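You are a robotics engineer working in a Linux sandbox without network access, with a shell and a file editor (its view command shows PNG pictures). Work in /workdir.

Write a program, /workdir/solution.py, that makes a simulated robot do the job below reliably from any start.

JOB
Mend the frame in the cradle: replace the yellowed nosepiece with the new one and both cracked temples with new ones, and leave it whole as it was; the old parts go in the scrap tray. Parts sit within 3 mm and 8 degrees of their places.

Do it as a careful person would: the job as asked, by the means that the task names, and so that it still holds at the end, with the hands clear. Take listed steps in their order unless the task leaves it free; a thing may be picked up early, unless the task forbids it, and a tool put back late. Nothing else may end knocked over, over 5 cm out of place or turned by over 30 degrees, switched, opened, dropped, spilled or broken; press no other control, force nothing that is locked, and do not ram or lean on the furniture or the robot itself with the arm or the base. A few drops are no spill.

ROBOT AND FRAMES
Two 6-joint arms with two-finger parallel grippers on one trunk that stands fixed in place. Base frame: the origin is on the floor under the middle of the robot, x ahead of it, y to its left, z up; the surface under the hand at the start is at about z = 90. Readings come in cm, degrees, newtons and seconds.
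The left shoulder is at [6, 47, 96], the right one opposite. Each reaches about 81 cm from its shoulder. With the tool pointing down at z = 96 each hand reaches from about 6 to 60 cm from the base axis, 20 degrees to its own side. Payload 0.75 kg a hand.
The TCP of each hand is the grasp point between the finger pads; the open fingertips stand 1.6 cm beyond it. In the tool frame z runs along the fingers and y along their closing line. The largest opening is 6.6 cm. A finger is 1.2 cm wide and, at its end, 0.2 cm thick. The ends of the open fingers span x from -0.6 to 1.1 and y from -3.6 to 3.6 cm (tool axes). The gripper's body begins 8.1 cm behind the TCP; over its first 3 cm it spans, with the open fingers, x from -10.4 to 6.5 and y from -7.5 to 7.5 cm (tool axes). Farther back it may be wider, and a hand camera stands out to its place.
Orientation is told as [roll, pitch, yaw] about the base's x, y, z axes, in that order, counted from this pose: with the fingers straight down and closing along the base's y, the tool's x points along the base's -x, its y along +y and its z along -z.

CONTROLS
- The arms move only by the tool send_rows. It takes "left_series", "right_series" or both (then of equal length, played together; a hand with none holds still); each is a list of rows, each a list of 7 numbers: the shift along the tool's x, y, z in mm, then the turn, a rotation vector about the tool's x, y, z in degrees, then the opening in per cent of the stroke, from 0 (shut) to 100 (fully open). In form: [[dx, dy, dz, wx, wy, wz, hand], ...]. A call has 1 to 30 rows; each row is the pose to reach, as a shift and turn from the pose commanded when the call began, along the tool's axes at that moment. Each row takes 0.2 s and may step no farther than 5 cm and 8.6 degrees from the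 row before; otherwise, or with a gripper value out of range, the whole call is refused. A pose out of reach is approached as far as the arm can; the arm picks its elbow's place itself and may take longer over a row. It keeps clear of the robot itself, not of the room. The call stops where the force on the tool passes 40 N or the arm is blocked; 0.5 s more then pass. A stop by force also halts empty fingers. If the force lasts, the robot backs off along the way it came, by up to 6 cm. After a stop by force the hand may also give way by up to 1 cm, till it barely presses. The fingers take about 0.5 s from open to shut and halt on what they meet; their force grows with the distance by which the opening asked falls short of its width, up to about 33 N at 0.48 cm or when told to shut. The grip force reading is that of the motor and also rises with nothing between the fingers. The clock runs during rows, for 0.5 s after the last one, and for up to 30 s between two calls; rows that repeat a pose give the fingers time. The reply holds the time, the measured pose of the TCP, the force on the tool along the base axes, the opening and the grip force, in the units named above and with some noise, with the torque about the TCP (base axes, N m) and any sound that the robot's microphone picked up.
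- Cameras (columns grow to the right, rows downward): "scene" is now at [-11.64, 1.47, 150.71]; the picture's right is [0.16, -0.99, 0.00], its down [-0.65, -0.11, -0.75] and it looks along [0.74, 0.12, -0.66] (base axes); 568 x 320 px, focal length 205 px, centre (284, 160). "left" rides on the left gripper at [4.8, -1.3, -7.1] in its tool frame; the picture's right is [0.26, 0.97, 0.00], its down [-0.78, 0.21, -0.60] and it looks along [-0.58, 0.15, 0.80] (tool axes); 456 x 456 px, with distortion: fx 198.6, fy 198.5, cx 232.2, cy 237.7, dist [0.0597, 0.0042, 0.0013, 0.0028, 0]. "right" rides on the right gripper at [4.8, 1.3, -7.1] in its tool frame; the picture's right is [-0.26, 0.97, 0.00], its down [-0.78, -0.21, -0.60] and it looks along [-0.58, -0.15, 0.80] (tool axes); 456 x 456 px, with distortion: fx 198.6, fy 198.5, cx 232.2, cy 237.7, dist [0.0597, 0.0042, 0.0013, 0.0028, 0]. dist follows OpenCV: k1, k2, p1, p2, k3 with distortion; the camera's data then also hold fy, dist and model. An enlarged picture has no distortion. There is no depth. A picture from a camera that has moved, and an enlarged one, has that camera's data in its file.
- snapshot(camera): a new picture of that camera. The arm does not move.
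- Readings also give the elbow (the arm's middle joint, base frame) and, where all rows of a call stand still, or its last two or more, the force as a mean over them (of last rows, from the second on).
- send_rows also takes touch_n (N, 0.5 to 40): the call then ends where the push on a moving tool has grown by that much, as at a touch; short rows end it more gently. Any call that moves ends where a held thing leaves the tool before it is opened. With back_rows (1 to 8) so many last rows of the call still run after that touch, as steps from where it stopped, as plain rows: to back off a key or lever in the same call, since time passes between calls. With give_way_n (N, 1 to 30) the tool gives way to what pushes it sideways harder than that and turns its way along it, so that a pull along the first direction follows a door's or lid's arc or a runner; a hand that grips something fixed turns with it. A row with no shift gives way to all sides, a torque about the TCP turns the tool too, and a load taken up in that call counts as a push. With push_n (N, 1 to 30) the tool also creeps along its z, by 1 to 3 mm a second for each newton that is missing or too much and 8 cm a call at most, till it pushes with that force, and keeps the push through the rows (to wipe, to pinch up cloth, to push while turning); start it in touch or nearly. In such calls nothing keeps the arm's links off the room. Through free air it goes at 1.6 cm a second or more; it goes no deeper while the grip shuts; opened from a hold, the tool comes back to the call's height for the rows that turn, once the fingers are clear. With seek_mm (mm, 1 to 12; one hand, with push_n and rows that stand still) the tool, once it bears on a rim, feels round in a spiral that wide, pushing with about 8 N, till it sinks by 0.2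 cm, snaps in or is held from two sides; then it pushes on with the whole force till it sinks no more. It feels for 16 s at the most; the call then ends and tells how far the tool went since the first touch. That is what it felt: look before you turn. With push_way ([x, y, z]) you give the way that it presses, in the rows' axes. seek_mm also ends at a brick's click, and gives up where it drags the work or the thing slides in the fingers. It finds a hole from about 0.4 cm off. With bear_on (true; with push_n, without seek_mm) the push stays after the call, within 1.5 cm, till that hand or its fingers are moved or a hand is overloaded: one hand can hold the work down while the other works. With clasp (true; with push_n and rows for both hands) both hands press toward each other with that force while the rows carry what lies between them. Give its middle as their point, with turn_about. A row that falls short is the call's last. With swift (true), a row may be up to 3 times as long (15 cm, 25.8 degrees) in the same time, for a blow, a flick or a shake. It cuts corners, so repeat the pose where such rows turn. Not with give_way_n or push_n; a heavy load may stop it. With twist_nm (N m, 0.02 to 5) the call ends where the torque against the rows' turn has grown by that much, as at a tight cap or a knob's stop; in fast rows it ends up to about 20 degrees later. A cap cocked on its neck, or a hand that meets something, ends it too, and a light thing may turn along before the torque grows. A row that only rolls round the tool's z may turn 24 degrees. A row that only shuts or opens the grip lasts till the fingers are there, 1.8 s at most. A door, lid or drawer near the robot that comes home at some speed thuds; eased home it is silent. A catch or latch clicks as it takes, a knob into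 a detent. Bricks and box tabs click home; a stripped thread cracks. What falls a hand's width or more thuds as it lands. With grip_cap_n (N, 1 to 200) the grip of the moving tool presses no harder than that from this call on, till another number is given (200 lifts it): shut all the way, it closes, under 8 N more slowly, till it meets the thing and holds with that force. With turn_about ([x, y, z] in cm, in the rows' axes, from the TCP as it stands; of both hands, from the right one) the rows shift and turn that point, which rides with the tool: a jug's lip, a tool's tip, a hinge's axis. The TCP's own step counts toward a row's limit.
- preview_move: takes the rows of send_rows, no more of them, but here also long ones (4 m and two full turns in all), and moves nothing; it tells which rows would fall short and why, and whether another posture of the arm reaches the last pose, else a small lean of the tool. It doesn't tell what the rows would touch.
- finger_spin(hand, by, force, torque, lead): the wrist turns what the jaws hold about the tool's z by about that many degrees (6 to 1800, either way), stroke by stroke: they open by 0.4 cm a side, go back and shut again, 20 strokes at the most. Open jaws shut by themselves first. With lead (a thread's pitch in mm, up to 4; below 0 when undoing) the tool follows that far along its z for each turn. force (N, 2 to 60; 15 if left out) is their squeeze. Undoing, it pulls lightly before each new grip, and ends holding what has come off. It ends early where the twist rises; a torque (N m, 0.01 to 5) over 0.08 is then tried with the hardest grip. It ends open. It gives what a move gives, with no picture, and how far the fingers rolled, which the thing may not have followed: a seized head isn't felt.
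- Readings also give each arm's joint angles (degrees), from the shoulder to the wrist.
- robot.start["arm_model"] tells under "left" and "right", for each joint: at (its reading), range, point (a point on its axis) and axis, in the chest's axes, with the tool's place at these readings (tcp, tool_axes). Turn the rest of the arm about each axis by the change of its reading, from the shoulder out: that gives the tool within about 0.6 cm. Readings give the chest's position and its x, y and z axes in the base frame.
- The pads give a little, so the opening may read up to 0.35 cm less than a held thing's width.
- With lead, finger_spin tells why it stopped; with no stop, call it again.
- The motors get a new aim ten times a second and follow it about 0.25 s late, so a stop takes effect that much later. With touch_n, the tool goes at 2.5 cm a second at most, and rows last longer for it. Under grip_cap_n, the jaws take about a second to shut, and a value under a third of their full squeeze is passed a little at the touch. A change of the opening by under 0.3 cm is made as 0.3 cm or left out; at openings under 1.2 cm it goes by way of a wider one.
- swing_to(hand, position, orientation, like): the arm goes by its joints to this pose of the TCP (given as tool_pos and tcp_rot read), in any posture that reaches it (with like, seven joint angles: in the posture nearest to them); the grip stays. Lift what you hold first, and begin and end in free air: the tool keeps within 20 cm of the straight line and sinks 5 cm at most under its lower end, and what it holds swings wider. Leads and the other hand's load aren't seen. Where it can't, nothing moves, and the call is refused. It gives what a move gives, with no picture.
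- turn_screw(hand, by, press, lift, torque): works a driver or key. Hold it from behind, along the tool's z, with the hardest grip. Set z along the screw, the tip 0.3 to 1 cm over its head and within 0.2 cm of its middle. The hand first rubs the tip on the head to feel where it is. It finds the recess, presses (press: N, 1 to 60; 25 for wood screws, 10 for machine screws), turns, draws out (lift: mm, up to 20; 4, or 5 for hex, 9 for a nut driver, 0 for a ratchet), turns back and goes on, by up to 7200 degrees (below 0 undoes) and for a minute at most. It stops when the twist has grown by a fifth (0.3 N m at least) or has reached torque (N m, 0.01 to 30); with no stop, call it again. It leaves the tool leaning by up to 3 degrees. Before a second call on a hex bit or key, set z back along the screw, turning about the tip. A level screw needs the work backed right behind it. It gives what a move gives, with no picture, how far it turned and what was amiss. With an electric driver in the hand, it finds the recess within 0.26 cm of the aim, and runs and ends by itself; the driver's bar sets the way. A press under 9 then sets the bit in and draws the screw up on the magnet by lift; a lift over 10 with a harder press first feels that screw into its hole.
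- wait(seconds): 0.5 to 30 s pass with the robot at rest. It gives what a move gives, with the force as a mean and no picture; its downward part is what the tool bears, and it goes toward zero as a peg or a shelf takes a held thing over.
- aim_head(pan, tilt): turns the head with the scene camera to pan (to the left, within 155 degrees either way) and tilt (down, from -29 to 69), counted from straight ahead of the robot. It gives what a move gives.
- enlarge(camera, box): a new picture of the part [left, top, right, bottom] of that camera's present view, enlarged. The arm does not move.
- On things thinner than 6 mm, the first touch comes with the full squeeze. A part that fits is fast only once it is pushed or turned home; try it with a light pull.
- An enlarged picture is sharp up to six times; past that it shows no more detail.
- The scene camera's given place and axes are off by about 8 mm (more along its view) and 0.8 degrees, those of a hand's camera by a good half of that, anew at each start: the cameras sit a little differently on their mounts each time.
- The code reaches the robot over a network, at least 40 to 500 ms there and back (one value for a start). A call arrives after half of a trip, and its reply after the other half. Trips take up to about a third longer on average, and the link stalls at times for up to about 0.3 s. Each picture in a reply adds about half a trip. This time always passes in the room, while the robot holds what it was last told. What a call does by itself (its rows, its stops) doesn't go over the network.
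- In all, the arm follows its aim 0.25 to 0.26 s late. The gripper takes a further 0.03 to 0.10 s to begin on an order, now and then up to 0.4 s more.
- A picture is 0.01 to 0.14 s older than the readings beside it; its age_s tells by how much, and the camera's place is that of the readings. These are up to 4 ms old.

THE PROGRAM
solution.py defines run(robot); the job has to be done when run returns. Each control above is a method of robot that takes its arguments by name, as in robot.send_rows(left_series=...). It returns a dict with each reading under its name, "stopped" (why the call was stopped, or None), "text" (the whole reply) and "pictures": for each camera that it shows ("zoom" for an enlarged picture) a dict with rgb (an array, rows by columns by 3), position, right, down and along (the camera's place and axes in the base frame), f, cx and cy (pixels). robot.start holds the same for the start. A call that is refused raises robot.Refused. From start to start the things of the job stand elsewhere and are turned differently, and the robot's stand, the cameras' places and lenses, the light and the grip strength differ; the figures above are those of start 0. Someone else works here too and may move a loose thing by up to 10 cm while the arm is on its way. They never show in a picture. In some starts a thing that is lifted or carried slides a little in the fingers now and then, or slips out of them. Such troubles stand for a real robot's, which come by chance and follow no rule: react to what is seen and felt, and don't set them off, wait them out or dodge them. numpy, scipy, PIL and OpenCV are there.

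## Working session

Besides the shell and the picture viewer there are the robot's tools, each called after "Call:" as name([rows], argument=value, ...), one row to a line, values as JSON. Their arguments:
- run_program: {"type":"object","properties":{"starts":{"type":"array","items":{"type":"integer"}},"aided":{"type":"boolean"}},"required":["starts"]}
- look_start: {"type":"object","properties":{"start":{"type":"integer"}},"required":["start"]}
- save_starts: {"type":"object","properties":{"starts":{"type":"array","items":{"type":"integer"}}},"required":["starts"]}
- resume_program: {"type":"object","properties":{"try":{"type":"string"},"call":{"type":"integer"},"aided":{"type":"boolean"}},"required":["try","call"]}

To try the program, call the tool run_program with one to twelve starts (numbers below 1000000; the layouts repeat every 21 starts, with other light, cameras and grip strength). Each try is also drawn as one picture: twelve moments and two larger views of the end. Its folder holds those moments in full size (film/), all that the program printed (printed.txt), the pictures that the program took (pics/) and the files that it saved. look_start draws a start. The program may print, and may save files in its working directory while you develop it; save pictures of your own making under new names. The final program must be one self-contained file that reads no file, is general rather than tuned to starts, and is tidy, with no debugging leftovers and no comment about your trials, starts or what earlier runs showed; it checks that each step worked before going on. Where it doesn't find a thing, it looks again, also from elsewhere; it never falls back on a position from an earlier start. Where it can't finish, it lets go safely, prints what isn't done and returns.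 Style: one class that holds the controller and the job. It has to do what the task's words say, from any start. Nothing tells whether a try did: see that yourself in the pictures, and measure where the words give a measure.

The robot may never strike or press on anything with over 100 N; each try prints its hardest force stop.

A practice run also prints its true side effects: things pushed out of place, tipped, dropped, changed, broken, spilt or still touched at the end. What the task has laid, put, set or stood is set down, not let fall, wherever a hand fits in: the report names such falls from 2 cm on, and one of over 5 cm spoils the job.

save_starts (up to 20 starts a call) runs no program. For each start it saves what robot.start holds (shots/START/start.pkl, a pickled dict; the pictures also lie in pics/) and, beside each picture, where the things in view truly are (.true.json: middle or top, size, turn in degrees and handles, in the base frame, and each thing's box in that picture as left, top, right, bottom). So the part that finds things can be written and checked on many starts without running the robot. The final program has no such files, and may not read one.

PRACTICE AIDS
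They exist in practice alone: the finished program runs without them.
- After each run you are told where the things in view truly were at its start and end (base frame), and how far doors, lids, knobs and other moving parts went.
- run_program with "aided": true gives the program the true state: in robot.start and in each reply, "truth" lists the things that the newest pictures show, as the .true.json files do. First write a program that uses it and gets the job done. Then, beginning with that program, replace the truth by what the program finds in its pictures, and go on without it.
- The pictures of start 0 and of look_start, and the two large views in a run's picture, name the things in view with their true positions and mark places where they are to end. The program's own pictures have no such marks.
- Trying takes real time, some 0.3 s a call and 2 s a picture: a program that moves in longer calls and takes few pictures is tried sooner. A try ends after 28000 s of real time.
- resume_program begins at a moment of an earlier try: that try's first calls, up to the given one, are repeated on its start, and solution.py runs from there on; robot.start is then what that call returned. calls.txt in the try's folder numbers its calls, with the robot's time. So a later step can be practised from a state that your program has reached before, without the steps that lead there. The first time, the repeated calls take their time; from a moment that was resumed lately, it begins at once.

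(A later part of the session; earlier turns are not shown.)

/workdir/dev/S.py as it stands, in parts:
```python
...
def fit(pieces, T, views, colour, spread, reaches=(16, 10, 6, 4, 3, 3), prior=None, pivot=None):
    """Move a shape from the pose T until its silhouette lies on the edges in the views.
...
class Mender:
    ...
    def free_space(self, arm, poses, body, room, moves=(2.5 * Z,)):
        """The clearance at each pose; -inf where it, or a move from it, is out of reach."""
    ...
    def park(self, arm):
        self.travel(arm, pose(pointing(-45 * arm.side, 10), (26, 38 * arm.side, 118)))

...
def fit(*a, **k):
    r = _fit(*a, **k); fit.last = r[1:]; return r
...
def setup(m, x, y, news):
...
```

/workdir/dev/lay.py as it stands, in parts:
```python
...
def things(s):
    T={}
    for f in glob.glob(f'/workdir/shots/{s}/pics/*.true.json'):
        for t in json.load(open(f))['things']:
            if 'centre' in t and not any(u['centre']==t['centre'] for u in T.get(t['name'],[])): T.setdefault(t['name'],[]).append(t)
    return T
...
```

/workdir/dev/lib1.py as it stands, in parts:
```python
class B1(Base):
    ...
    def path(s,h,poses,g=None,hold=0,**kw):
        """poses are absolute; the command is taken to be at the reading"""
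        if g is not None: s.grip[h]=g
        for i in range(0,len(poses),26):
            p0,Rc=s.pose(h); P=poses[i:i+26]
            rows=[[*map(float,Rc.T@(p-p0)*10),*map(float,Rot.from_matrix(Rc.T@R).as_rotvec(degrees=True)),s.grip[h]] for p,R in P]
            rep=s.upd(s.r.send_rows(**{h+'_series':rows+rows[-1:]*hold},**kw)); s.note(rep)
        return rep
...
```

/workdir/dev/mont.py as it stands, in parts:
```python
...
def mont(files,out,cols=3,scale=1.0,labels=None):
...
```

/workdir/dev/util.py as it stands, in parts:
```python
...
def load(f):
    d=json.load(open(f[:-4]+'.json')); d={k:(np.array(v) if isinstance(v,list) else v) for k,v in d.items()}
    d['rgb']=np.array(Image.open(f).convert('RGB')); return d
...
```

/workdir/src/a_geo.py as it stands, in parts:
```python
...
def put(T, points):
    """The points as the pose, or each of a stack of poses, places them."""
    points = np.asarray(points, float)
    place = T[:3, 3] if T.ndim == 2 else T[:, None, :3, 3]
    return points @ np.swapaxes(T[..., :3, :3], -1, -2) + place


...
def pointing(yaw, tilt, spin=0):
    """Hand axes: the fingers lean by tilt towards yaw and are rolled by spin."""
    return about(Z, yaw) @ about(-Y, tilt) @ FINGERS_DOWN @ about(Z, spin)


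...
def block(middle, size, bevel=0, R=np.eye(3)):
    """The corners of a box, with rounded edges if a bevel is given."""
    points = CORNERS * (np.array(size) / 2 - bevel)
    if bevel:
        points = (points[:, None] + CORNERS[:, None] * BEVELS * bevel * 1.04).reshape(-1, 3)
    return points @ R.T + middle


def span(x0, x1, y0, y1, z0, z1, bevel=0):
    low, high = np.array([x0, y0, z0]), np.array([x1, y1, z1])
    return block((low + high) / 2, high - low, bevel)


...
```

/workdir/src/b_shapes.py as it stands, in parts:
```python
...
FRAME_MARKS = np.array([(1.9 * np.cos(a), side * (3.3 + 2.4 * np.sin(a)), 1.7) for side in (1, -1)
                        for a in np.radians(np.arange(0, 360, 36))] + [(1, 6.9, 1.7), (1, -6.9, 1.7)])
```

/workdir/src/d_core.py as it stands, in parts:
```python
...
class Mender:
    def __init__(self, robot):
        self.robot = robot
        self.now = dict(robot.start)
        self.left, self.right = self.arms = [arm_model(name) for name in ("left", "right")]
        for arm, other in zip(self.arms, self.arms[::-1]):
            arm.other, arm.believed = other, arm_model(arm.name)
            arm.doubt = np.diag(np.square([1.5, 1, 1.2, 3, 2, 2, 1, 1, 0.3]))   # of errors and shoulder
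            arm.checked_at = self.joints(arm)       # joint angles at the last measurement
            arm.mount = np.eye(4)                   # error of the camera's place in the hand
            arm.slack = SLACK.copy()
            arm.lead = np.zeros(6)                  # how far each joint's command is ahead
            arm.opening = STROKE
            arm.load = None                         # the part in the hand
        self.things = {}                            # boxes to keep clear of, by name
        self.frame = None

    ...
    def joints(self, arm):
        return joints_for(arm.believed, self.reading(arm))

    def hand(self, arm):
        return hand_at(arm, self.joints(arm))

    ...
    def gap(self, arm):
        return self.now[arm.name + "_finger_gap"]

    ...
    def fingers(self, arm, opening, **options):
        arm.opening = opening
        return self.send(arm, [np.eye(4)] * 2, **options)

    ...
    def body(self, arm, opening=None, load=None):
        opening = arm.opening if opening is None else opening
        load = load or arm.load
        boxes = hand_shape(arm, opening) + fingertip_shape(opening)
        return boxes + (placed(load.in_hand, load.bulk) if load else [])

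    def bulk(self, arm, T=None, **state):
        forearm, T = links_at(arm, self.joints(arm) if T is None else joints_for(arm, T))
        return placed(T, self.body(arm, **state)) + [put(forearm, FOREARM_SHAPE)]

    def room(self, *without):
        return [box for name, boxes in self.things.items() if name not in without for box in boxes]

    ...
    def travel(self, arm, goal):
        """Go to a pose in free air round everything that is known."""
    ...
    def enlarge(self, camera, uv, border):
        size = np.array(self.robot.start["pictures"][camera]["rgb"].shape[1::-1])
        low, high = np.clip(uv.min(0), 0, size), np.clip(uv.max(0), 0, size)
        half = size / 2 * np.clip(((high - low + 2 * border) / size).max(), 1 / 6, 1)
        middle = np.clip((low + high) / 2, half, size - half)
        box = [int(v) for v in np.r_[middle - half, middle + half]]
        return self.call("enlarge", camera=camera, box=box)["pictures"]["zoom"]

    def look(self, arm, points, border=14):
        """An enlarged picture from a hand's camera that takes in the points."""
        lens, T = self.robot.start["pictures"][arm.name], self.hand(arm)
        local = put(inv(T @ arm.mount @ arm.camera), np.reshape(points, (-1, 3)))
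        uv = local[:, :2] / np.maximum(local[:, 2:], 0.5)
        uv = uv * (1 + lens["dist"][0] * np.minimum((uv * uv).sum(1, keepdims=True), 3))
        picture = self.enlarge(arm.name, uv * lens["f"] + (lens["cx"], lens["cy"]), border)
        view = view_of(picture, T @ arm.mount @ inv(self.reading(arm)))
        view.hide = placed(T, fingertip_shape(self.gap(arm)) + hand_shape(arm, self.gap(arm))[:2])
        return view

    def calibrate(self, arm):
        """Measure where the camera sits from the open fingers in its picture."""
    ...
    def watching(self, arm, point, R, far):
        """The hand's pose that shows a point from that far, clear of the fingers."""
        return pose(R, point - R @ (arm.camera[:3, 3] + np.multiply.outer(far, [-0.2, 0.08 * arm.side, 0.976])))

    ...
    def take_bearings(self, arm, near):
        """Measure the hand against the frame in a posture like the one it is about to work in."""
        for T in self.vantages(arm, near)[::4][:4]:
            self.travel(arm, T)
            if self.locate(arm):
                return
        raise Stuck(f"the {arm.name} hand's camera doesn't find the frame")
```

```bash
cd /workdir; cat dev/vis.py dev/ba.py dev/models.py dev/mont.py dev/util.py; tail -30 solution.py; ls runs/014_start0 runs/014_start0/pics runs/012_start0 runs/006_start0; cat shots/0/pics/000_scene.true.json | head -c 5000
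```

```text
import numpy as np, cv2
from scipy.spatial.transform import Rotation as Rot
from kin import rx,ry,rz
def pose(R=np.eye(3),p=(0,0,0)):
    T=np.eye(4); T[:3,:3]=R; T[:3,3]=p; return T
def inv(T): return pose(T[:3,:3].T,-T[:3,:3].T@T[:3,3])
def put(T,P): return np.asarray(P,float)@T[:3,:3].T+T[:3,3]
def turn(w): return Rot.from_rotvec(w,degrees=True).as_matrix()
def angle(R): return Rot.from_matrix(R).as_rotvec(degrees=True)
CORN=np.array([(x,y,z) for x in(-1,1) for y in(-1,1) for z in(-1,1)],float)
OCT=np.array([(1,0,0),(0,1,0),(0,0,1),(1,1,0),(1,0,1),(0,1,1),(1,1,1)],float); OCT/=np.linalg.norm(OCT,axis=1)[:,None]
def block(c,size,r=0,R=np.eye(3)):
    P=CORN*(np.array(size)/2-r)
    if r: P=(P[:,None]+CORN[:,None]*OCT*r*1.04).reshape(-1,3)
    return P@R.T+c
def span(x0,x1,y0,y1,z0,z1,r=0): return block([(x0+x1)/2,(y0+y1)/2,(z0+z1)/2],[x1-x0,y1-y0,z1-z0],r)
class View:
    def __init__(s,pic,fix=np.eye(4)):
        s.rgb=pic['rgb']; s.f=pic['f']; s.c=np.array([pic['cx'],pic['cy']],float)
        s.read=pose(np.stack([pic['right'],pic['down'],pic['along']],1),pic['position'])
        s.read[:3,:3]=Rot.from_matrix(s.read[:3,:3]).as_matrix()
        s.T=fix@s.read; s.h,s.w=s.rgb.shape[:2]
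        s.img=cv2.GaussianBlur(s.rgb.astype('f4'),(0,0),.8); s.masks={}
    def local(s,P): return (P-s.T[:3,3])@s.T[:3,:3]
    def pix(s,P):
        Q=s.local(P); return Q[...,:2]/np.maximum(Q[...,2:],.3)*s.f+s.c
    def ray(s,uv):
        uv=np.asarray(uv,float); d=np.concatenate([(uv-s.c)/s.f,np.ones(uv.shape[:-1]+(1,))],-1)@s.T[:3,:3].T
        return d/np.linalg.norm(d,axis=-1,keepdims=True)
    def ground(s,uv,z):
        d=s.ray(uv); return s.T[:3,3]+d*((z-s.T[2,3])/d[...,2:])
    def mask(s,colour):
        if colour not in s.masks:
            r,g,b=np.moveaxis(s.img,2,0)
            if colour=='blue': m=((b-np.maximum(r,g))/(b+12)-.28)/.14
            elif colour=='green': m=((g-np.maximum(r,b))/(g+12)-.10)/.08
            elif colour=='red': m=((r-np.maximum(g,b))/(r+12)-.3)/.15
            elif colour=='dark': m=(75-np.maximum(np.maximum(r,g),b))/20
            elif colour=='yellow': m=((np.minimum(r,1.3*g)-b)/(r+12)-.45)/.15
            s.masks[colour]=np.clip(m,0,1).astype('f4')
        return s.masks[colour]
    def cover(s,pieces,scale=1):
        m=np.zeros((round(s.h*scale),round(s.w*scale)),'u1')
        for P in pieces:
            if s.local(P)[:,2].min()>.5:
                uv=(s.pix(P)+.5)*scale-.5
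                cv2.fillConvexPoly(m,np.round(cv2.convexHull(uv.astype('f4'))*16).astype('i4'),1,shift=4)
        return m
    def at(s,img,uv):
        uv=np.asarray(uv,'f4'); return cv2.remap(img,uv[...,0].reshape(len(uv),-1),uv[...,1].reshape(len(uv),-1),cv2.INTER_LINEAR,borderMode=cv2.BORDER_REPLICATE)
    def outline(s,pieces,hide=(),step=4):
        """samples of the silhouette: piece, vertex a, vertex b, share; point, pixel, normal"""
        out=[]
        for k,P in enumerate(pieces):
            z=s.local(P)[:,2]
            if z.min()<.5: continue
            uv=s.pix(P)
            if (uv.max(0)<0).any() or (uv.min(0)>(s.w,s.h)).any(): continue
            a=cv2.convexHull(uv.astype('f4'),returnPoints=False)[:,0]; b=np.roll(a,-1)
            e=uv[b]-uv[a]; L=np.linalg.norm(e,axis=1)+1e-9; cum=np.r_[0,np.cumsum(L)]
            d=np.arange(step/2,cum[-1],step); i=np.searchsorted(cum,d)-1; t=(d-cum[i])/L[i]
            t3=t*z[a[i]]/(t*z[a[i]]+(1-t)*z[b[i]])
            out.append(np.c_[np.full(len(i),k),a[i],b[i],t3,P[a[i]]+t3[:,None]*(P[b[i]]-P[a[i]]),uv[a[i]]+t[:,None]*e[i],e[i,1]/L[i],-e[i,0]/L[i]])
        if not out: return np.zeros((0,11))
        S=np.concatenate(out); S=S[(S[:,7]>3)&(S[:,8]>3)&(S[:,7]<s.w-4)&(S[:,8]<s.h-4)]
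        o=np.round(S[:,7:9]+2*S[:,9:11]).astype(int); keep=s.cover(pieces)[o[:,1],o[:,0]]==0
        if len(hide): keep&=cv2.dilate(s.cover(hide),np.ones((7,7),'u1'))[o[:,1],o[:,0]]==0
        return S[keep]
    def edges(s,uv,n,reach,colour):
        """offset of the nearest fitting edge along each normal, and its weight"""
        m=int(reach)+5; d=np.arange(-m,m+1.); pts=uv[:,None]+d[None,:,None]*n[:,None]
        C=s.at(s.img,pts); G=np.zeros(C.shape[:2]); G[:,1:-1]=np.linalg.norm(C[:,2:]-C[:,:-2],axis=2)
        inside=(pts>0).all(2)&(pts<(s.w-1,s.h-1)).all(2)
        if colour:
            M=s.at(s.mask(colour),pts); E=np.zeros_like(G); E[:,3:-3]=np.clip(M[:,:-6]-M[:,6:],0,1); E*=G/(G+25)
        else: E=G/(G+25)
        E[:,:5]=0; E[:,-5:]=0; E*=inside
        i=np.argmax(E*np.exp(-.5*(d/max(reach*.8,1.5))**2),1); r=np.arange(len(i)); w=E[r,i]; i=np.clip(i,5,len(d)-6)
        j=i[:,None]+np.arange(-2,3); i=j[r,np.argmax(G[r[:,None],j],1)]
        j=i[:,None]+np.arange(-2,3); g=np.maximum(G[r[:,None],j]-.5*G[r,i][:,None],0)+1e-6
        off=(g*d[j]).sum(1)/g.sum(1)
        return off,np.where(w>.15,w,0),C[r,np.minimum(i+3,len(d)-1)]
def fit(pieces,T,views,colour,sig,reaches=(16,10,6,4,3,3),hide=(),T0=None,centre=None):
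    """refine pose T; sig: prior spread (3 cm, 3 degrees) about T0 in the world's axes"""
    T0=T if T0 is None else T0; centre=np.concatenate(pieces).mean(0) if centre is None else centre
    for reach in reaches:
        W=[put(T,P) for P in pieces]; c=put(T,centre); J=[];off=[];wt=[]
        for v in views:
            S=v.outline(W,hide)
            if not len(S): continue
            o,w,out=v.edges(S[:,7:9],S[:,9:11],reach,colour); Q=v.local(S[:,4:7]); n=S[:,9:11]
            g=v.f/Q[:,2:]*np.c_[n,-(n*Q[:,:2]).sum(1)/Q[:,2]]@v.T[:3,:3].T
            J.append(np.c_[g,np.radians(np.cross(S[:,4:7]-c,g))]); off.append(o); wt.append(w)
        if not J: return T,0,0
        J,off,wt=map(np.concatenate,(J,off,wt))
        x0=np.r_[put(T0,centre)-c,angle(T0[:3,:3]@T[:3,:3].T)]; P=np.diag(1/np.array(sig,float)**2)*(6+reach**2/2); x=np.zeros(6)
        for k in (1.,.6,.4,.3,.3):
            w=wt/(1+((off-J@x)/max(.7,reach*k))**2)
            x=np.linalg.solve(J.T@(J*w[:,None])+P,J.T@(w*off)+P@x0)
        R=turn(x[3:]); T=pose(R,c+x[:3]-R@c)@T
    good=(wt>0)&(np.abs(off-J@x)<1.5)
    return T,good.mean(),good.sum()
def coarse(pieces,T,v,colour,shift,rolls=(-6,-3,0,3,6),scales=(.9,.95,1,1.05,1.1),hide=()):
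    """slide the silhouette over the colour mask; returns the corrected pose"""
    k=.35; M=cv2.resize(v.mask(colour),None,fx=k,fy=k,interpolation=cv2.INTER_AREA); pad=int(shift*k)+1
    c=put(T,np.concatenate(pieces).mean(0)); eye=v.T[:3,3]; a=(c-eye)/np.linalg.norm(c-eye); best=(-1e9,T)
    M=np.pad(M-.25,pad); u=v.pix(c)
    for roll in rolls:
        for sc in scales:
            R=turn(a*roll); U=pose(R,eye+(c-eye)*sc-R@c)@T
            m=v.cover([put(U,P) for P in pieces],k).astype('f4')
            if not m.any(): continue
            r=cv2.matchTemplate(M,m,cv2.TM_CCORR)/np.sqrt(m.sum()); _,s,_,loc=cv2.minMaxLoc(r)
            if s>best[0]: best=(s,U,(np.array(loc)-pad)/k)
    if len(best)<3: return T
    _,U,d=best; u=np.clip(u,0,(v.w,v.h)); r0,r1=v.ray(u),v.ray(u+d); R=turn(np.degrees(np.cross(r0,r1)))
    return pose(R,eye-R@eye)@U
def draw(v,W,hide=(),col=(255,0,0),im=None,k=1):
    im=cv2.resize(v.rgb,None,fx=k,fy=k,interpolation=cv2.INTER_CUBIC) if im is None else im
    for u in v.outline(W,hide,3)[:,7:9]: im[int(round((u[1]+.5)*k-.5)),int(round((u[0]+.5)*k-.5))]=col
    return im
from util import *
from vis import *
from scipy.optimize import least_squares
def bundle(make,par,views,colour,free,hide=lambda i:(),reaches=(8,5,3,3,2.5),prior={},verbose=True):
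    """views: list of lists sharing one correction; object at the origin of each view's world"""
    p0=dict(par)
    for reach in reaches:
        W=make(par); data=[]
        for gi,g in enumerate(views):
            for v in g:
                S=v.outline(W,hide(gi))
                if not len(S): continue
                o,w,_=v.edges(S[:,7:9],S[:,9:11],reach,colour); k=w>0; S=S[k]
                data.append((gi,v,S,S[:,7:9]+o[k,None]*S[:,9:11],w[k]))
        def res(x,split=False):
            q={**par,**dict(zip(free,x))}; W=make(q); st=np.r_[0,np.cumsum([len(P) for P in W])]; V=np.concatenate(W); out=[]
            X=x[len(free):].reshape(-1,6)
            for gi,v,S,tg,w in data:
                o=st[S[:,0].astype(int)]; P=V[o+S[:,1].astype(int)]*(1-S[:,3:4])+V[o+S[:,2].astype(int)]*S[:,3:4]
                P=P@turn(X[gi,3:]).T+X[gi,:3]
                out.append(((v.pix(P)-tg)*S[:,9:11]).sum(1)*np.sqrt(w))
            if split: return out
            out.append([(q[n]-p0[n])/prior.get(n,.3) for n in free]); out.append((X/[1,1,1,5,5,5]).ravel())
            return np.concatenate(out)
        r=least_squares(res,np.r_[[par[n] for n in free],np.zeros(6*len(views))],loss='cauchy',f_scale=max(.6,reach/5),x_scale='jac',max_nfev=12)
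        if verbose and reach==reaches[-1]: print('med',[round(float(np.median(np.abs(o))),2) for o in res(r.x,True)])
        par={**par,**dict(zip(free,r.x))}
        for g,x in zip(views,r.x[len(free):].reshape(-1,6)):
            for v in g: v.T=inv(pose(turn(x[3:]),x[:3]))@v.T
    return {k:round(float(v),3) for k,v in par.items()}
from vis import *
FP=dict(cy=3.32,a=1.88,b=2.36,n=3.55,r=.235,rz=.23,z=1.42,cx=0.,ex0=.35,ex1=1.6,ey0=5.7,ey1=6.8,ez0=1.2,ez1=1.7,er=.08,sx=1.0,sy=6.35,sw=1.1,st=.8,sz=2.5,bx0=.35,bx1=1.45,bz0=1.2,bz1=1.65,br=.08,nx=.9,nw=.8,nt=1.,nz=2.3)
def frame(p):
    N=32; t=np.arange(N+1)*2*np.pi/N; c,s=np.cos(t),np.sin(t); e=2/p['n']
    C=np.c_[p['a']*np.sign(c)*abs(c)**e,p['b']*np.sign(s)*abs(s)**e,0*t]
    D=np.c_[np.sign(c)*abs(c)**(2-e)/p['a'],np.sign(s)*abs(s)**(2-e)/p['b'],0*t]; D/=np.linalg.norm(D,axis=1)[:,None]
    u=np.arange(16)*np.pi/8
    ring=C[:,None]+D[:,None]*(p['r']*np.cos(u))[:,None]+np.outer(p['rz']*np.sin(u),[0,0,1])+[p['cx'],p['cy'],p['z']]
    half=[np.r_[ring[i],ring[i+1]] for i in range(N)]
    half+=[span(p['ex0'],p['ex1'],p['ey0'],p['ey1'],p['ez0'],p['ez1'],p['er']),span(p['sx']-p['sw']/2,p['sx']+p['sw']/2,p['sy']-p['st']/2,p['sy']+p['st']/2,1.6,p['sz'])]
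    return half+[P*[1,-1,1] for P in half]+[span(p['bx0'],p['bx1'],-1.1,1.1,p['bz0'],p['bz1'],p['br']),span(p['nx']-p['nw']/2,p['nx']+p['nw']/2,-p['nt']/2,p['nt']/2,1.6,p['nz'])]
NP=dict(bx=.7,by=1.3,h=1.,br=.1,wl=1.7,wt=.35,wa=20.,wx=-.65,wy=.75,wr=.1,wz=0.,wh=1.,px=.35,py=.5,pl=.55)
def nose(p):
    """origin: where the peg leaves the bar"""
    out=[block([0,0,p['h']/2],[p['bx'],p['by'],p['h']],p['br'])]
    for s in (1,-1): out.append(block([p['wx'],s*p['wy'],p['h']/2+p['wz']],[p['wl'],p['wt'],p['wh']],p['wr'],rz(-s*p['wa'])))
    return out+[span(-p['px']/2,p['px']/2,-p['py']/2,p['py']/2,-p['pl'],.1)]
TP=dict(w=.76,t=.4,l=9.5,r=.05,ea=35.,el=4.,ew=.7,pw=.5,pt=.26,pl=.6,w2=.76,t2=.4)
def temple(p):
    """origin: where the peg leaves the shank"""
    R=ry(-p['ea'])
    return [block([0,0,p['l']/2],[p['w'],p['t'],p['l']],p['r']),block(np.array([0,0,p['l']])+R[:,2]*p['el']/2,[p['ew'],p['t'],p['el']],p['r'],R),span(-p['pw']/2,p['pw']/2,-p['pt']/2,p['pt']/2,-p['pl'],.1)]
import sys
from PIL import Image, ImageDraw
def mont(files,out,cols=3,scale=1.0,labels=None):
    ims=[Image.open(f).convert('RGB') if isinstance(f,str) else f for f in files]
    ims=[i.resize((int(i.width*scale),int(i.height*scale)),Image.LANCZOS) for i in ims]
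    w=max(i.width for i in ims);h=max(i.height for i in ims)
    rows=(len(ims)+cols-1)//cols
    M=Image.new('RGB',(w*cols,h*rows))
    for k,i in enumerate(ims):
        M.paste(i,((k%cols)*w,(k//cols)*h))
        l=labels[k] if labels else (files[k] if isinstance(files[k],str) else '')
        ImageDraw.Draw(M).text(((k%cols)*w+3,(k//cols)*h+3),l[-40:],fill=(255,255,0))
    M.save(out)
if __name__=='__main__':
    mont(sys.argv[4:],sys.argv[1],int(sys.argv[2]),float(sys.argv[3]))
import json,numpy as np,cv2,pickle,sys
from PIL import Image
sys.path.insert(0,'/workdir/dev')
from mont import mont
def load(f):
    d=json.load(open(f[:-4]+'.json')); d={k:(np.array(v) if isinstance(v,list) else v) for k,v in d.items()}
    d['rgb']=np.array(Image.open(f).convert('RGB')); return d
def rect(z,x0,x1,y0,y1,h,s=60,grid=1):
    uu,vv=np.meshgrid(np.arange(int((y1-y0)*s)),np.arange(int((x1-x0)*s)))
    P=np.stack([x1-vv/s,y1-uu/s,np.full(uu.shape,h)],-1); d=P-z['position']; dz=d@z['along']
    im=cv2.remap(z['rgb'],(z['cx']+z['f']*(d@z['right'])/dz).astype('f4'),(z['cy']+z['f']*(d@z['down'])/dz).astype('f4'),cv2.INTER_CUBIC)
    for x in np.arange(np.ceil(x0),x1,grid):
        v=int((x1-x)*s); cv2.line(im,(0,v),(im.shape[1],v),(0,255,0),1); cv2.putText(im,'%g'%x,(2,v-2),0,.4,(255,0,0))
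    for y in np.arange(np.ceil(y0),y1,grid):
        u=int((y1-y)*s); cv2.line(im,(u,0),(u,im.shape[0]),(0,255,0),1); cv2.putText(im,'%g'%y,(u+2,12),0,.4,(255,0,0))
    return Image.fromarray(im)
def undist(p,box=None,n=456):
    """emulate enlarge on a full picture"""
    K=np.array([[p['f'],0,p['cx']],[0,p.get('fy',p['f']),p['cy']],[0,0,1]]); h,w=p['rgb'].shape[:2]
    l,t,r,b=box or (0,0,w,h); k=w/(r-l); K2=np.array([[p['f']*k,0,(p['cx']-l)*k],[0,p['f']*k,(p['cy']-t)*k],[0,0,1]])
    m=cv2.initUndistortRectifyMap(K,np.array(p.get('dist',[0.]*5),float),None,K2,(w,h),cv2.CV_32FC1)
    return {**p,'rgb':cv2.remap(p['rgb'],*m,cv2.INTER_CUBIC),'f':K2[0,0],'cx':K2[0,2],'cy':K2[1,2]}
_fit = fit
def fit(*a, **k):
    r = _fit(*a, **k); fit.last = r[1:]; return r
def truth(self, name): return [t for t in self.now.get('truth', []) if name in t['name'] and 'centre' in t]
def draw(view, pieces, im=None, col=(255, 0, 0)):
    im = np.clip(view.image, 0, 255).astype('u1') if im is None else im
    for u in outline(view, pieces, getattr(view, 'hide', ()), 3)[1]: im[int(round(u[1])), int(round(u[0]))] = col
    return im
def setup(m, x, y, news):
    m.frame = shift((x, y, 90)); m.things['bench'] = [span(26, 90, y - 60, y + 70, 80, 90)]
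    m.things['back'] = [span(x + 13, x + 40, y - 30, y + 50, 90, 95), span(x + 24, x + 40, y - 30, y + 50, 90, 118)]
    m.things['cradle'] = placed(m.frame, CRADLE_BULK); m.things['tray'] = placed(m.frame @ shift((-.5, 18.5, 0)), TRAY_BULK)
    for s in ('left', 'right'): m.things[s] = placed(m.frame @ SEATS[s], TEMPLE_BULK)
    m.things['nose'] = placed(m.frame @ SEATS['nose'], NOSE_BULK)
    m.spares = [pose(about(Z, yaw + 90), (a, b, 91.6)) @ shift((1.15, 0, 0)) for a, b, yaw in news]
    for i, T in enumerate(m.spares): m.things[f'spare{i}'] = placed(T, TEMPLE_BULK + [span(-.8, .8, -.6, .6, -1.6, 1.8)])
    m.tray = m.frame @ shift((-.5, 18.5, 0))
def describe(T):
    z = T[:3, 2]; yaw = heading(z); tilt = 180 - lean(T); M = pointing(yaw, tilt).T @ T[:3, :3]
    return '(%.1f %.1f %.1f | %.0f %.0f %.0f)' % (*put(T, FINGERTIP), yaw, tilt, heading(M[:, 0]))
def run(robot):
    m=Mender(robot); setup(m,40,-1,[(39.6,-15.2,-103),(38.5,-19.9,-103)])
    for a in m.arms: m.calibrate(a)
    m.park(m.right)
    for a in m.arms:
        m.take_bearings(a,m.watching(a,np.array([40,-1,91.5]),pointing(-20*a.side,40),20)); print(fit.last,a.error,a.shoulder); m.park(a)
    for seat in ('left','right'):
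        a=m.pull(temple_part(seat)); print('call',m.ncall)
        m.look(a.other,m.tips(a),100)
        m.discard(a); m.look(a,put(m.tray,span(-7,7,-4,4,0,1))); m.park(a.other); print('call',m.ncall)
runs/006_start0:
calls.txt
film
film.png
pics
printed.txt
solution.py
views.pkl

runs/012_start0:
calls.txt
film
film.png
log.pkl
pics
printed.txt
solution.py

runs/014_start0:
calls.txt
film
film.png
pics
printed.txt
solution.py

runs/014_start0/pics:
000_left.json
000_left.png
000_right.json
000_right.png
000_scene.json
000_scene.png
001_zoom.json
001_zoom.png
002_zoom.json
002_zoom.png
006_zoom.json
006_zoom.png
011_zoom.json
011_zoom.png
018_zoom.json
018_zoom.png
029_zoom.json
029_zoom.png
048_zoom.json
048_zoom.png
056_zoom.json
056_zoom.png
066_zoom.json
066_zoom.png
076_zoom.json
076_zoom.png
094_zoom.json
094_zoom.png
101_zoom.json
101_zoom.png
{"time_s": 0.0, "things": [{"name": "glasses front", "centre": [40.0, -1.0, 91.8], "size": [13.6, 4.3, 1.3], "yaw": -90.0, "tilt": 0, "foot_top_z": [91.2, 92.5], "box": [294, 180, 331, 193]}, {"name": "new nosepiece", "centre": [49.3, -25.4, 90.6], "size": [2.4, 2.1, 1.6], "yaw": 81.0, "tilt": 20, "foot_top_z": [89.4, 91.7]}, {"name": "new temple", "centre": [39.6, -15.2, 97.9], "size": [0.4, 3.0, 13.9], "yaw": -103.0, "tilt": 0, "foot_top_z": [91.0, 104.9], "box": [352, 167, 361, 188]}, {"name": "new temple", "centre": [38.5, -19.9, 97.9], "size": [0.4, 3.0, 13.9], "yaw": -103.0, "tilt": 0, "foot_top_z": [91.0, 104.9], "box": [366, 171, 377, 192]}, {"name": "cracked temple", "centre": [39.9, 5.4, 98.9], "size": [0.4, 3.0, 13.9], "yaw": -90.0, "tilt": 0, "foot_top_z": [91.9, 105.8]}, {"name": "cracked temple", "centre": [39.9, -7.3, 98.9], "size": [0.4, 3.0, 13.9], "yaw": -90.0, "tilt": 0, "foot_top_z": [91.9, 105.8], "box":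 [329, 162, 337, 186]}, {"name": "scrap tray", "top": [39.5, 17.5, 90.4], "size": [10.4, 18.4], "yaw": -90.0}, {"name": "spares board", "centre": [35.6, -16.8, 91.7], "size": [10.0, 14.0, 3.4], "yaw": -103.0, "tilt": 0, "foot_top_z": [90.0, 93.4], "box": [338, 185, 373, 225]}, {"name": "scrap tray", "centre": [39.5, 17.5, 91.7], "size": [11.0, 19.0, 3.5], "yaw": -90.0, "tilt": 0, "foot_top_z": [90.0, 93.5], "box": [242, 160, 282, 205]}, {"name": "blue round glasses left temple", "centre": [55.4, -14.5, 92.9], "handles": [[55.3, -15.0, 93.4]], "moves": "turns", "axis": [0.0, 0.0, -1.0], "pivot": [55.4, -21.6, 92.5], "now": 0.0, "shut_open": [85.0, 0.0]}, {"name": "optical screwdriver", "centre": [54.7, 17.4, 90.5], "size": [10.8, 1.2, 1.4], "yaw": -84.0, "tilt": 30, "foot_top_z": [89.6, 91.5], "box": [262, 155, 284, 158]}, {"name": "glasses", "centre": [62.0, -22.0, 92.5], "size": [11.9, 0.6, 4.1], "yaw": 0.0, "tilt": 0, "foot_top_z": [90.4, 94.5], "box": [361, 141, 367, 162]}, {"name": "job tray", "centre": [62.0, -14.0, 92.1], "size": [17.0, 24.0, 4.2], "yaw": 0.0, "tilt": 0, "foot_top_z": [90.0, 94.2], "box": [317, 134, 369, 170]}, {"name": "right bench top drawer", "centre": [41.6, -2.0, 77.3], "handles": [[25.2, -2.0, 79.1]], "moves": "slides", "axis": [-1.0, 0.0, 0.0], "now": -0.0, "shut_open": [0.0, 29.0], "box": [243, 220, 384, 253]}, {"name": "black glasses case lid", "centre": [57.0, 36.0, 94.6], "handles": [[53.3, 36.0, 93.1]], "moves": "turns", "axis": [0.0, 1.0, 0.0], "pivot": [60.4, 36.0, 92.8], "now": -0.0, "shut_open": [0.0, 105.0], "box": [214, 136, 246, 152]}, {"name": "blue round glasses right temple", "centre": [68.6, -14.5, 92.9], "handles": [[68.7, -15.0, 93.4]], "moves": "turns", "axis": [0.0, 0.0, 1.0], "pivot": [68.6, -21.6, 92.5], "now": 0.0, "shut_open":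 [85.0, 0.0]}]}
```

View /workdir/start0/pics/000_scene.png

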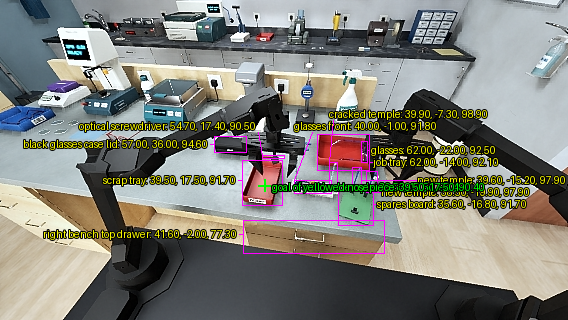

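```bash
cd /workdir; python3 - <<'E'
import re
s=open('src/d_core.py').read()
s=s.replace('''        self.now = dict(robot.start)
''','''        self.now = dict(robot.start)
        self.lenses = robot.start["pictures"]
''')
s=s.replace('self.robot.start["pictures"][camera]','self.lenses[camera]').replace('self.robot.start["pictures"][arm.name]','self.lenses[arm.name]')
open('src/d_core.py','w').write(s)
s=open('src/e_job.py').read()
s=re.sub(r"\n            print\(force, self.gap.*","",s)
open('src/e_job.py','w').write(s)
E
cat >> dev/hooks.py <<'E'
import base64, zlib, copy
STATES = {}
def mark(m, name):
    """keep the controller's state for a later resume"""
    d = {k: v for k, v in m.__dict__.items() if k not in ('robot', 'now', 'pic', 'lenses')}
    d['lenses'] = {k: {**p, 'rgb': np.zeros(p['rgb'].shape[:2] + (0,), 'u1')} for k, p in m.lenses.items()}
    STATES[name] = base64.b64encode(zlib.compress(pickle.dumps(d))).decode()
    json.dump(STATES, open('states.json', 'w')); print('MARK', name, 'call', m.ncall, 't', m.now['time_s'])
def resume(robot):
    m = Mender.__new__(Mender); m.__dict__.update(pickle.loads(zlib.decompress(base64.b64decode(STATE))))
    m.robot, m.now = robot, dict(robot.start); return m
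LOG = []
def shot(m, arm, tag, *sets, border=10):
    g = []
    for pts in sets:
        v = m.look(arm, pts, border); g.append(dict(pic=m.pic, T=v.T, hide=v.hide + m.bulk(arm.other)[:-1]))
    LOG.append(dict(tag=tag, arm=arm.name, views=g, hand=m.hand(arm), q=m.joints(arm), mount=arm.mount, gap=m.gap(arm))); pickle.dump(LOG, open('log.pkl', 'wb'))
def tour(m, arm, tag, point, poses, *sets):
    for yaw, tilt, spin, far in poses:
        T = m.watching(arm, np.array(point, float), pointing(yaw, tilt, spin), far)
        g = m.free_space(arm, T[None], m.body(arm), m.room() + m.bulk(arm.other), ())[0]
        if g < 1.2: print('skip', tag, yaw, tilt, spin, far, round(g, 1)); continue
        try: m.travel(arm, T)
        except Stuck as e: print(e); continue
        shot(m, arm, tag, *sets)
E
cat > dev/mk.sh <<'E'
cd /workdir
cat src/a_geo.py src/b_shapes.py src/c_vision.py src/d_core.py $(ls src/[e-y]_*.py 2>/dev/null) dev/hooks.py > solution.py; cp solution.py dev/S.py
if [ -n "$1" ]; then python3 -c "
import json,glob
print('STATE = %r' % json.load(open(glob.glob('/workdir/runs/$1*/states.json')[0]))['$2'])" >> solution.py; fi
cat >> solution.py
E
bash dev/mk.sh <<'E'
def run(robot):
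    st=dict(robot.start); st['pictures']={c:robot.snapshot(camera=c)['pictures'][c] for c in ('left','right','scene')}
    robot.start=st
    m=Mender(robot); m.ncall=85; setup(m,40,-1,[(39.6,-15.2,-103),(38.5,-19.9,-103)])
    del m.things['left'], m.things['right']
    for a in m.arms: m.fingers(a,6.6); m.fingers(a,6.6); print(m.calibrate(a))
    m.park(m.left)
    F=put(m.frame,FRAME_MARKS); N=put(m.frame,span(-1.2,1.6,-1.5,1.5,1.5,3.5))
    for a in m.arms:
        m.take_bearings(a,m.watching(a,np.array([40,-1,91.5]),pointing(-20*a.side,40),20)); print(fit.last,a.error,a.shoulder)
        s=a.side
        tour(m,a,'old',(40.5,-1,92.3),[(-20*s,5,0,13),(-20*s,35,0,13),(-20*s,60,0,14),(-55*s,40,0,13),(-60*s,65,0,14),(-85*s,45,0,14),(-85*s,70,0,15)],F,N,put(m.frame,span(0,2,5.5*s,7.3*s,1.2,2.6)))
        m.take_bearings(a,m.watching(a,np.array([40,-1,91.5]),pointing(-20*a.side,40),20))
        m.park(a)
    mark(m,'bare')
    a=m.right
    P=np.array([49.3,-25.4,90.6])
    tour(m,a,'new',P,[(20,0,0,13),(20,0,90,13),(20,0,-90,13),(0,35,0,13),(50,35,0,13),(90,35,0,13),(50,60,0,14),(90,60,0,14),(120,45,0,14)],P+block(0,(5,5,5)))
    tour(m,a,'spare',(39.5,-17.5,94),[(20,30,0,20),(0,60,0,18),(40,60,0,16),(80,50,0,17),(80,70,0,17)],span(32,43,-23,-12,90,106),span(38,42,-22,-13,90,96))
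    m.park(a)
E
```

```text
(no output)
```

Call:
resume_program(try="014_start0", call=82, aided=true)

```text
start 0: the program ran to its end; ended at 259 s after 60 calls; force stops 0; side effects: none; picture: runs/015_start0/film.png
truly, at the start (base frame, cm): glasses front middle [40.0, -1.0, 91.8], turned -90.0 degrees; new nosepiece middle [49.3, -25.4, 90.6], turned 81.0 degrees; new temple middle [39.6, -15.2, 97.9], turned -103.0 degrees; new temple middle [38.5, -19.9, 97.9], turned -103.0 degrees; cracked temple middle [39.9, 5.4, 98.9], turned -90.0 degrees; cracked temple middle [39.9, -7.3, 98.9], turned -90.0 degrees; scrap tray top [39.5, 17.5, 90.4], turned -90.0 degrees; spares board middle [35.6, -16.8, 91.7], turned -103.0 degrees; scrap tray middle [39.5, 17.5, 91.7], turned -90.0 degrees; blue round glasses left temple middle [55.4, -14.5, 92.9], turned to 0.0 degrees (shut 85.0, open 0.0); optical screwdriver middle [54.7, 17.4, 90.5], turned -84.0 degrees; glasses middle [62.0, -22.0, 92.5], turned 0.0 degrees; job tray middle [62.0, -14.0, 92.1], turned 0.0 degrees; right bench top drawer middle [41.6, -2.0, 77.3], slid to -0.0 (shut 0.0, open 29.0); black glasses case lid middle [57.0, 36.0, 94.6], turned to -0.0 degrees (shut 0.0, open 105.0); blue round glasses right temple middle [68.6, -14.5, 92.9], turned to 0.0 degrees (shut 85.0, open 0.0)
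truly, at the end (base frame, cm): glasses front middle [39.9, -1.1, 91.8], turned -90.0 degrees; new nosepiece middle [49.3, -25.4, 90.6], turned 81.0 degrees; new temple middle [39.6, -15.2, 97.9], turned -103.0 degrees; new temple middle [38.5, -19.9, 97.9], turned -103.0 degrees; yellowed nosepiece middle [40.1, -1.1, 92.6], turned -90.0 degrees; cracked temple middle [40.0, 17.8, 90.6], turned 73.0 degrees; cracked temple middle [40.9, 20.4, 90.9], turned -165.0 degrees; scrap tray top [39.5, 17.5, 90.4], turned -90.0 degrees; spares board middle [35.6, -16.8, 91.7], turned -103.0 degrees; scrap tray middle [39.5, 17.5, 91.7], turned -90.0 degrees; black glasses case lid middle [57.0, 36.0, 94.6], turned to -0.0 degrees (shut 0.0, open 105.0); glasses case middle [57.0, 36.0, 91.4], turned -90.0 degrees; glasses middle [54.0, 57.4, 92.1], turned -84.0 degrees; optical screwdriver middle [54.7, 17.4, 90.5], turned -84.0 degrees
truly, parts that move: blue round glasses left temple turns from 85 (shut) to 0 (open) degrees: 0 at the start, 0 to 0 on the way, 0 at the end; right bench top drawer slides from 0 (shut) to 290 (open) mm: -0 at the start, -0 to -0 on the way, -0 at the end; black glasses case lid turns from 0 (shut) to 105 (open) degrees: -0 at the start, -0 to -0 on the way, -0 at the end; blue round glasses right temple turns from 85 (shut) to 0 (open) degrees: 0 at the start, 0 to 0 on the way, 0 at the end; nose pad pliers arm turns from 0 (shut) to 25 (open) degrees: -0 at the start, -0 to -0 on the way, -0 at the end; frame warmer mode dial turns from 0 (shut) to 100 (open) degrees: 0 at the start, 0 to 0 on the way, 0 at the end; right bench third drawer slides from 0 (shut) to 290 (open) mm: 0 at the start, 0 to 0 on the way, 0 at the end
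True
True
(np.float64(0.735632183908046), np.int64(320)) [ 0.27 -0.11 -0.01 -1.86 -0.93 -1.24] [ 5.9  47.45 95.95]
skip old -20 5 0 13 -inf
skip old -60 65 0 14 0.7
skip old -85 70 0 15 1.0
(np.float64(0.5446623093681917), np.int64(250)) [-1.35 -0.1   0.19  3.59  0.9   0.85] [  6.41 -47.51  96.02]
skip old 20 5 0 13 -inf
skip old 55 40 0 13 0.9
skip old 60 65 0 14 -0.8
skip old 85 45 0 14 0.6
skip old 85 70 0 15 -1.3
MARK bare call 126 t 224.3
skip new 20 0 0 13 0.2
skip new 20 0 90 13 -0.1
skip new 20 0 -90 13 0.5
skip new 0 35 0 13 0.4
skip new 50 35 0 13 1.1
skip new 90 35 0 13 -0.0
skip new 90 60 0 14 -0.3
skip new 120 45 0 14 -0.1
skip spare 40 60 0 16 -inf
```

```bash
cd /workdir; ls runs/015_start0 runs/015_start0/pics | head -80; python3 - <<'E'
import pickle,sys
sys.path.insert(0,'dev')
from util import *
L=pickle.load(open('runs/015_start0/log.pkl','rb'))
for i,g in enumerate(L): print(i,g['tag'],g['arm'],[round(v['pic']['f']) for v in g['views']])
mont([Image.fromarray(g['views'][1]['pic']['rgb']) for g in L if g['tag']=='old'],'dev/m.png',4,1)
mont([Image.fromarray(v['pic']['rgb']) for g in L if g['tag']!='old' for v in g['views']],'dev/m2.png',4,1)
E
```

```text
runs/015_start0:
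calls.txt
film
film.png
log.pkl
pics
printed.txt
solution.py
states.json

runs/015_start0/pics:
106_left.json
106_left.png
107_right.json
107_right.png
108_scene.json
108_scene.png
111_zoom.json
111_zoom.png
114_zoom.json
114_zoom.png
118_zoom.json
118_zoom.png
120_zoom.json
120_zoom.png
121_zoom.json
121_zoom.png
122_zoom.json
122_zoom.png
125_zoom.json
125_zoom.png
126_zoom.json
126_zoom.png
127_zoom.json
127_zoom.png
129_zoom.json
129_zoom.png
130_zoom.json
130_zoom.png
131_zoom.json
131_zoom.png
133_zoom.json
133_zoom.png
134_zoom.json
134_zoom.png
136_zoom.json
136_zoom.png
138_zoom.json
138_zoom.png
142_zoom.json
142_zoom.png
144_zoom.json
144_zoom.png
145_zoom.json
145_zoom.png
146_zoom.json
146_zoom.png
149_zoom.json
149_zoom.png
150_zoom.json
150_zoom.png
151_zoom.json
151_zoom.png
153_zoom.json
153_zoom.png
157_zoom.json
157_zoom.png
159_zoom.json
159_zoom.png
160_zoom.json
160_zoom.png
162_zoom.json
162_zoom.png
163_zoom.json
163_zoom.png
167_zoom.json
167_zoom.png
168_zoom.json
168_zoom.png
170_zoom.json
0 old left [370, 962, 1204]
1 old left [396, 1102, 1183]
2 old left [387, 893, 722]
3 old left [475, 940, 746]
4 old right [345, 931, 1085]
5 old right [377, 1048, 1122]
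6 new right [548]
7 spare right [242, 652]
8 spare right [242, 545]
9 spare right [233, 444]
10 spare right [263, 481]
```

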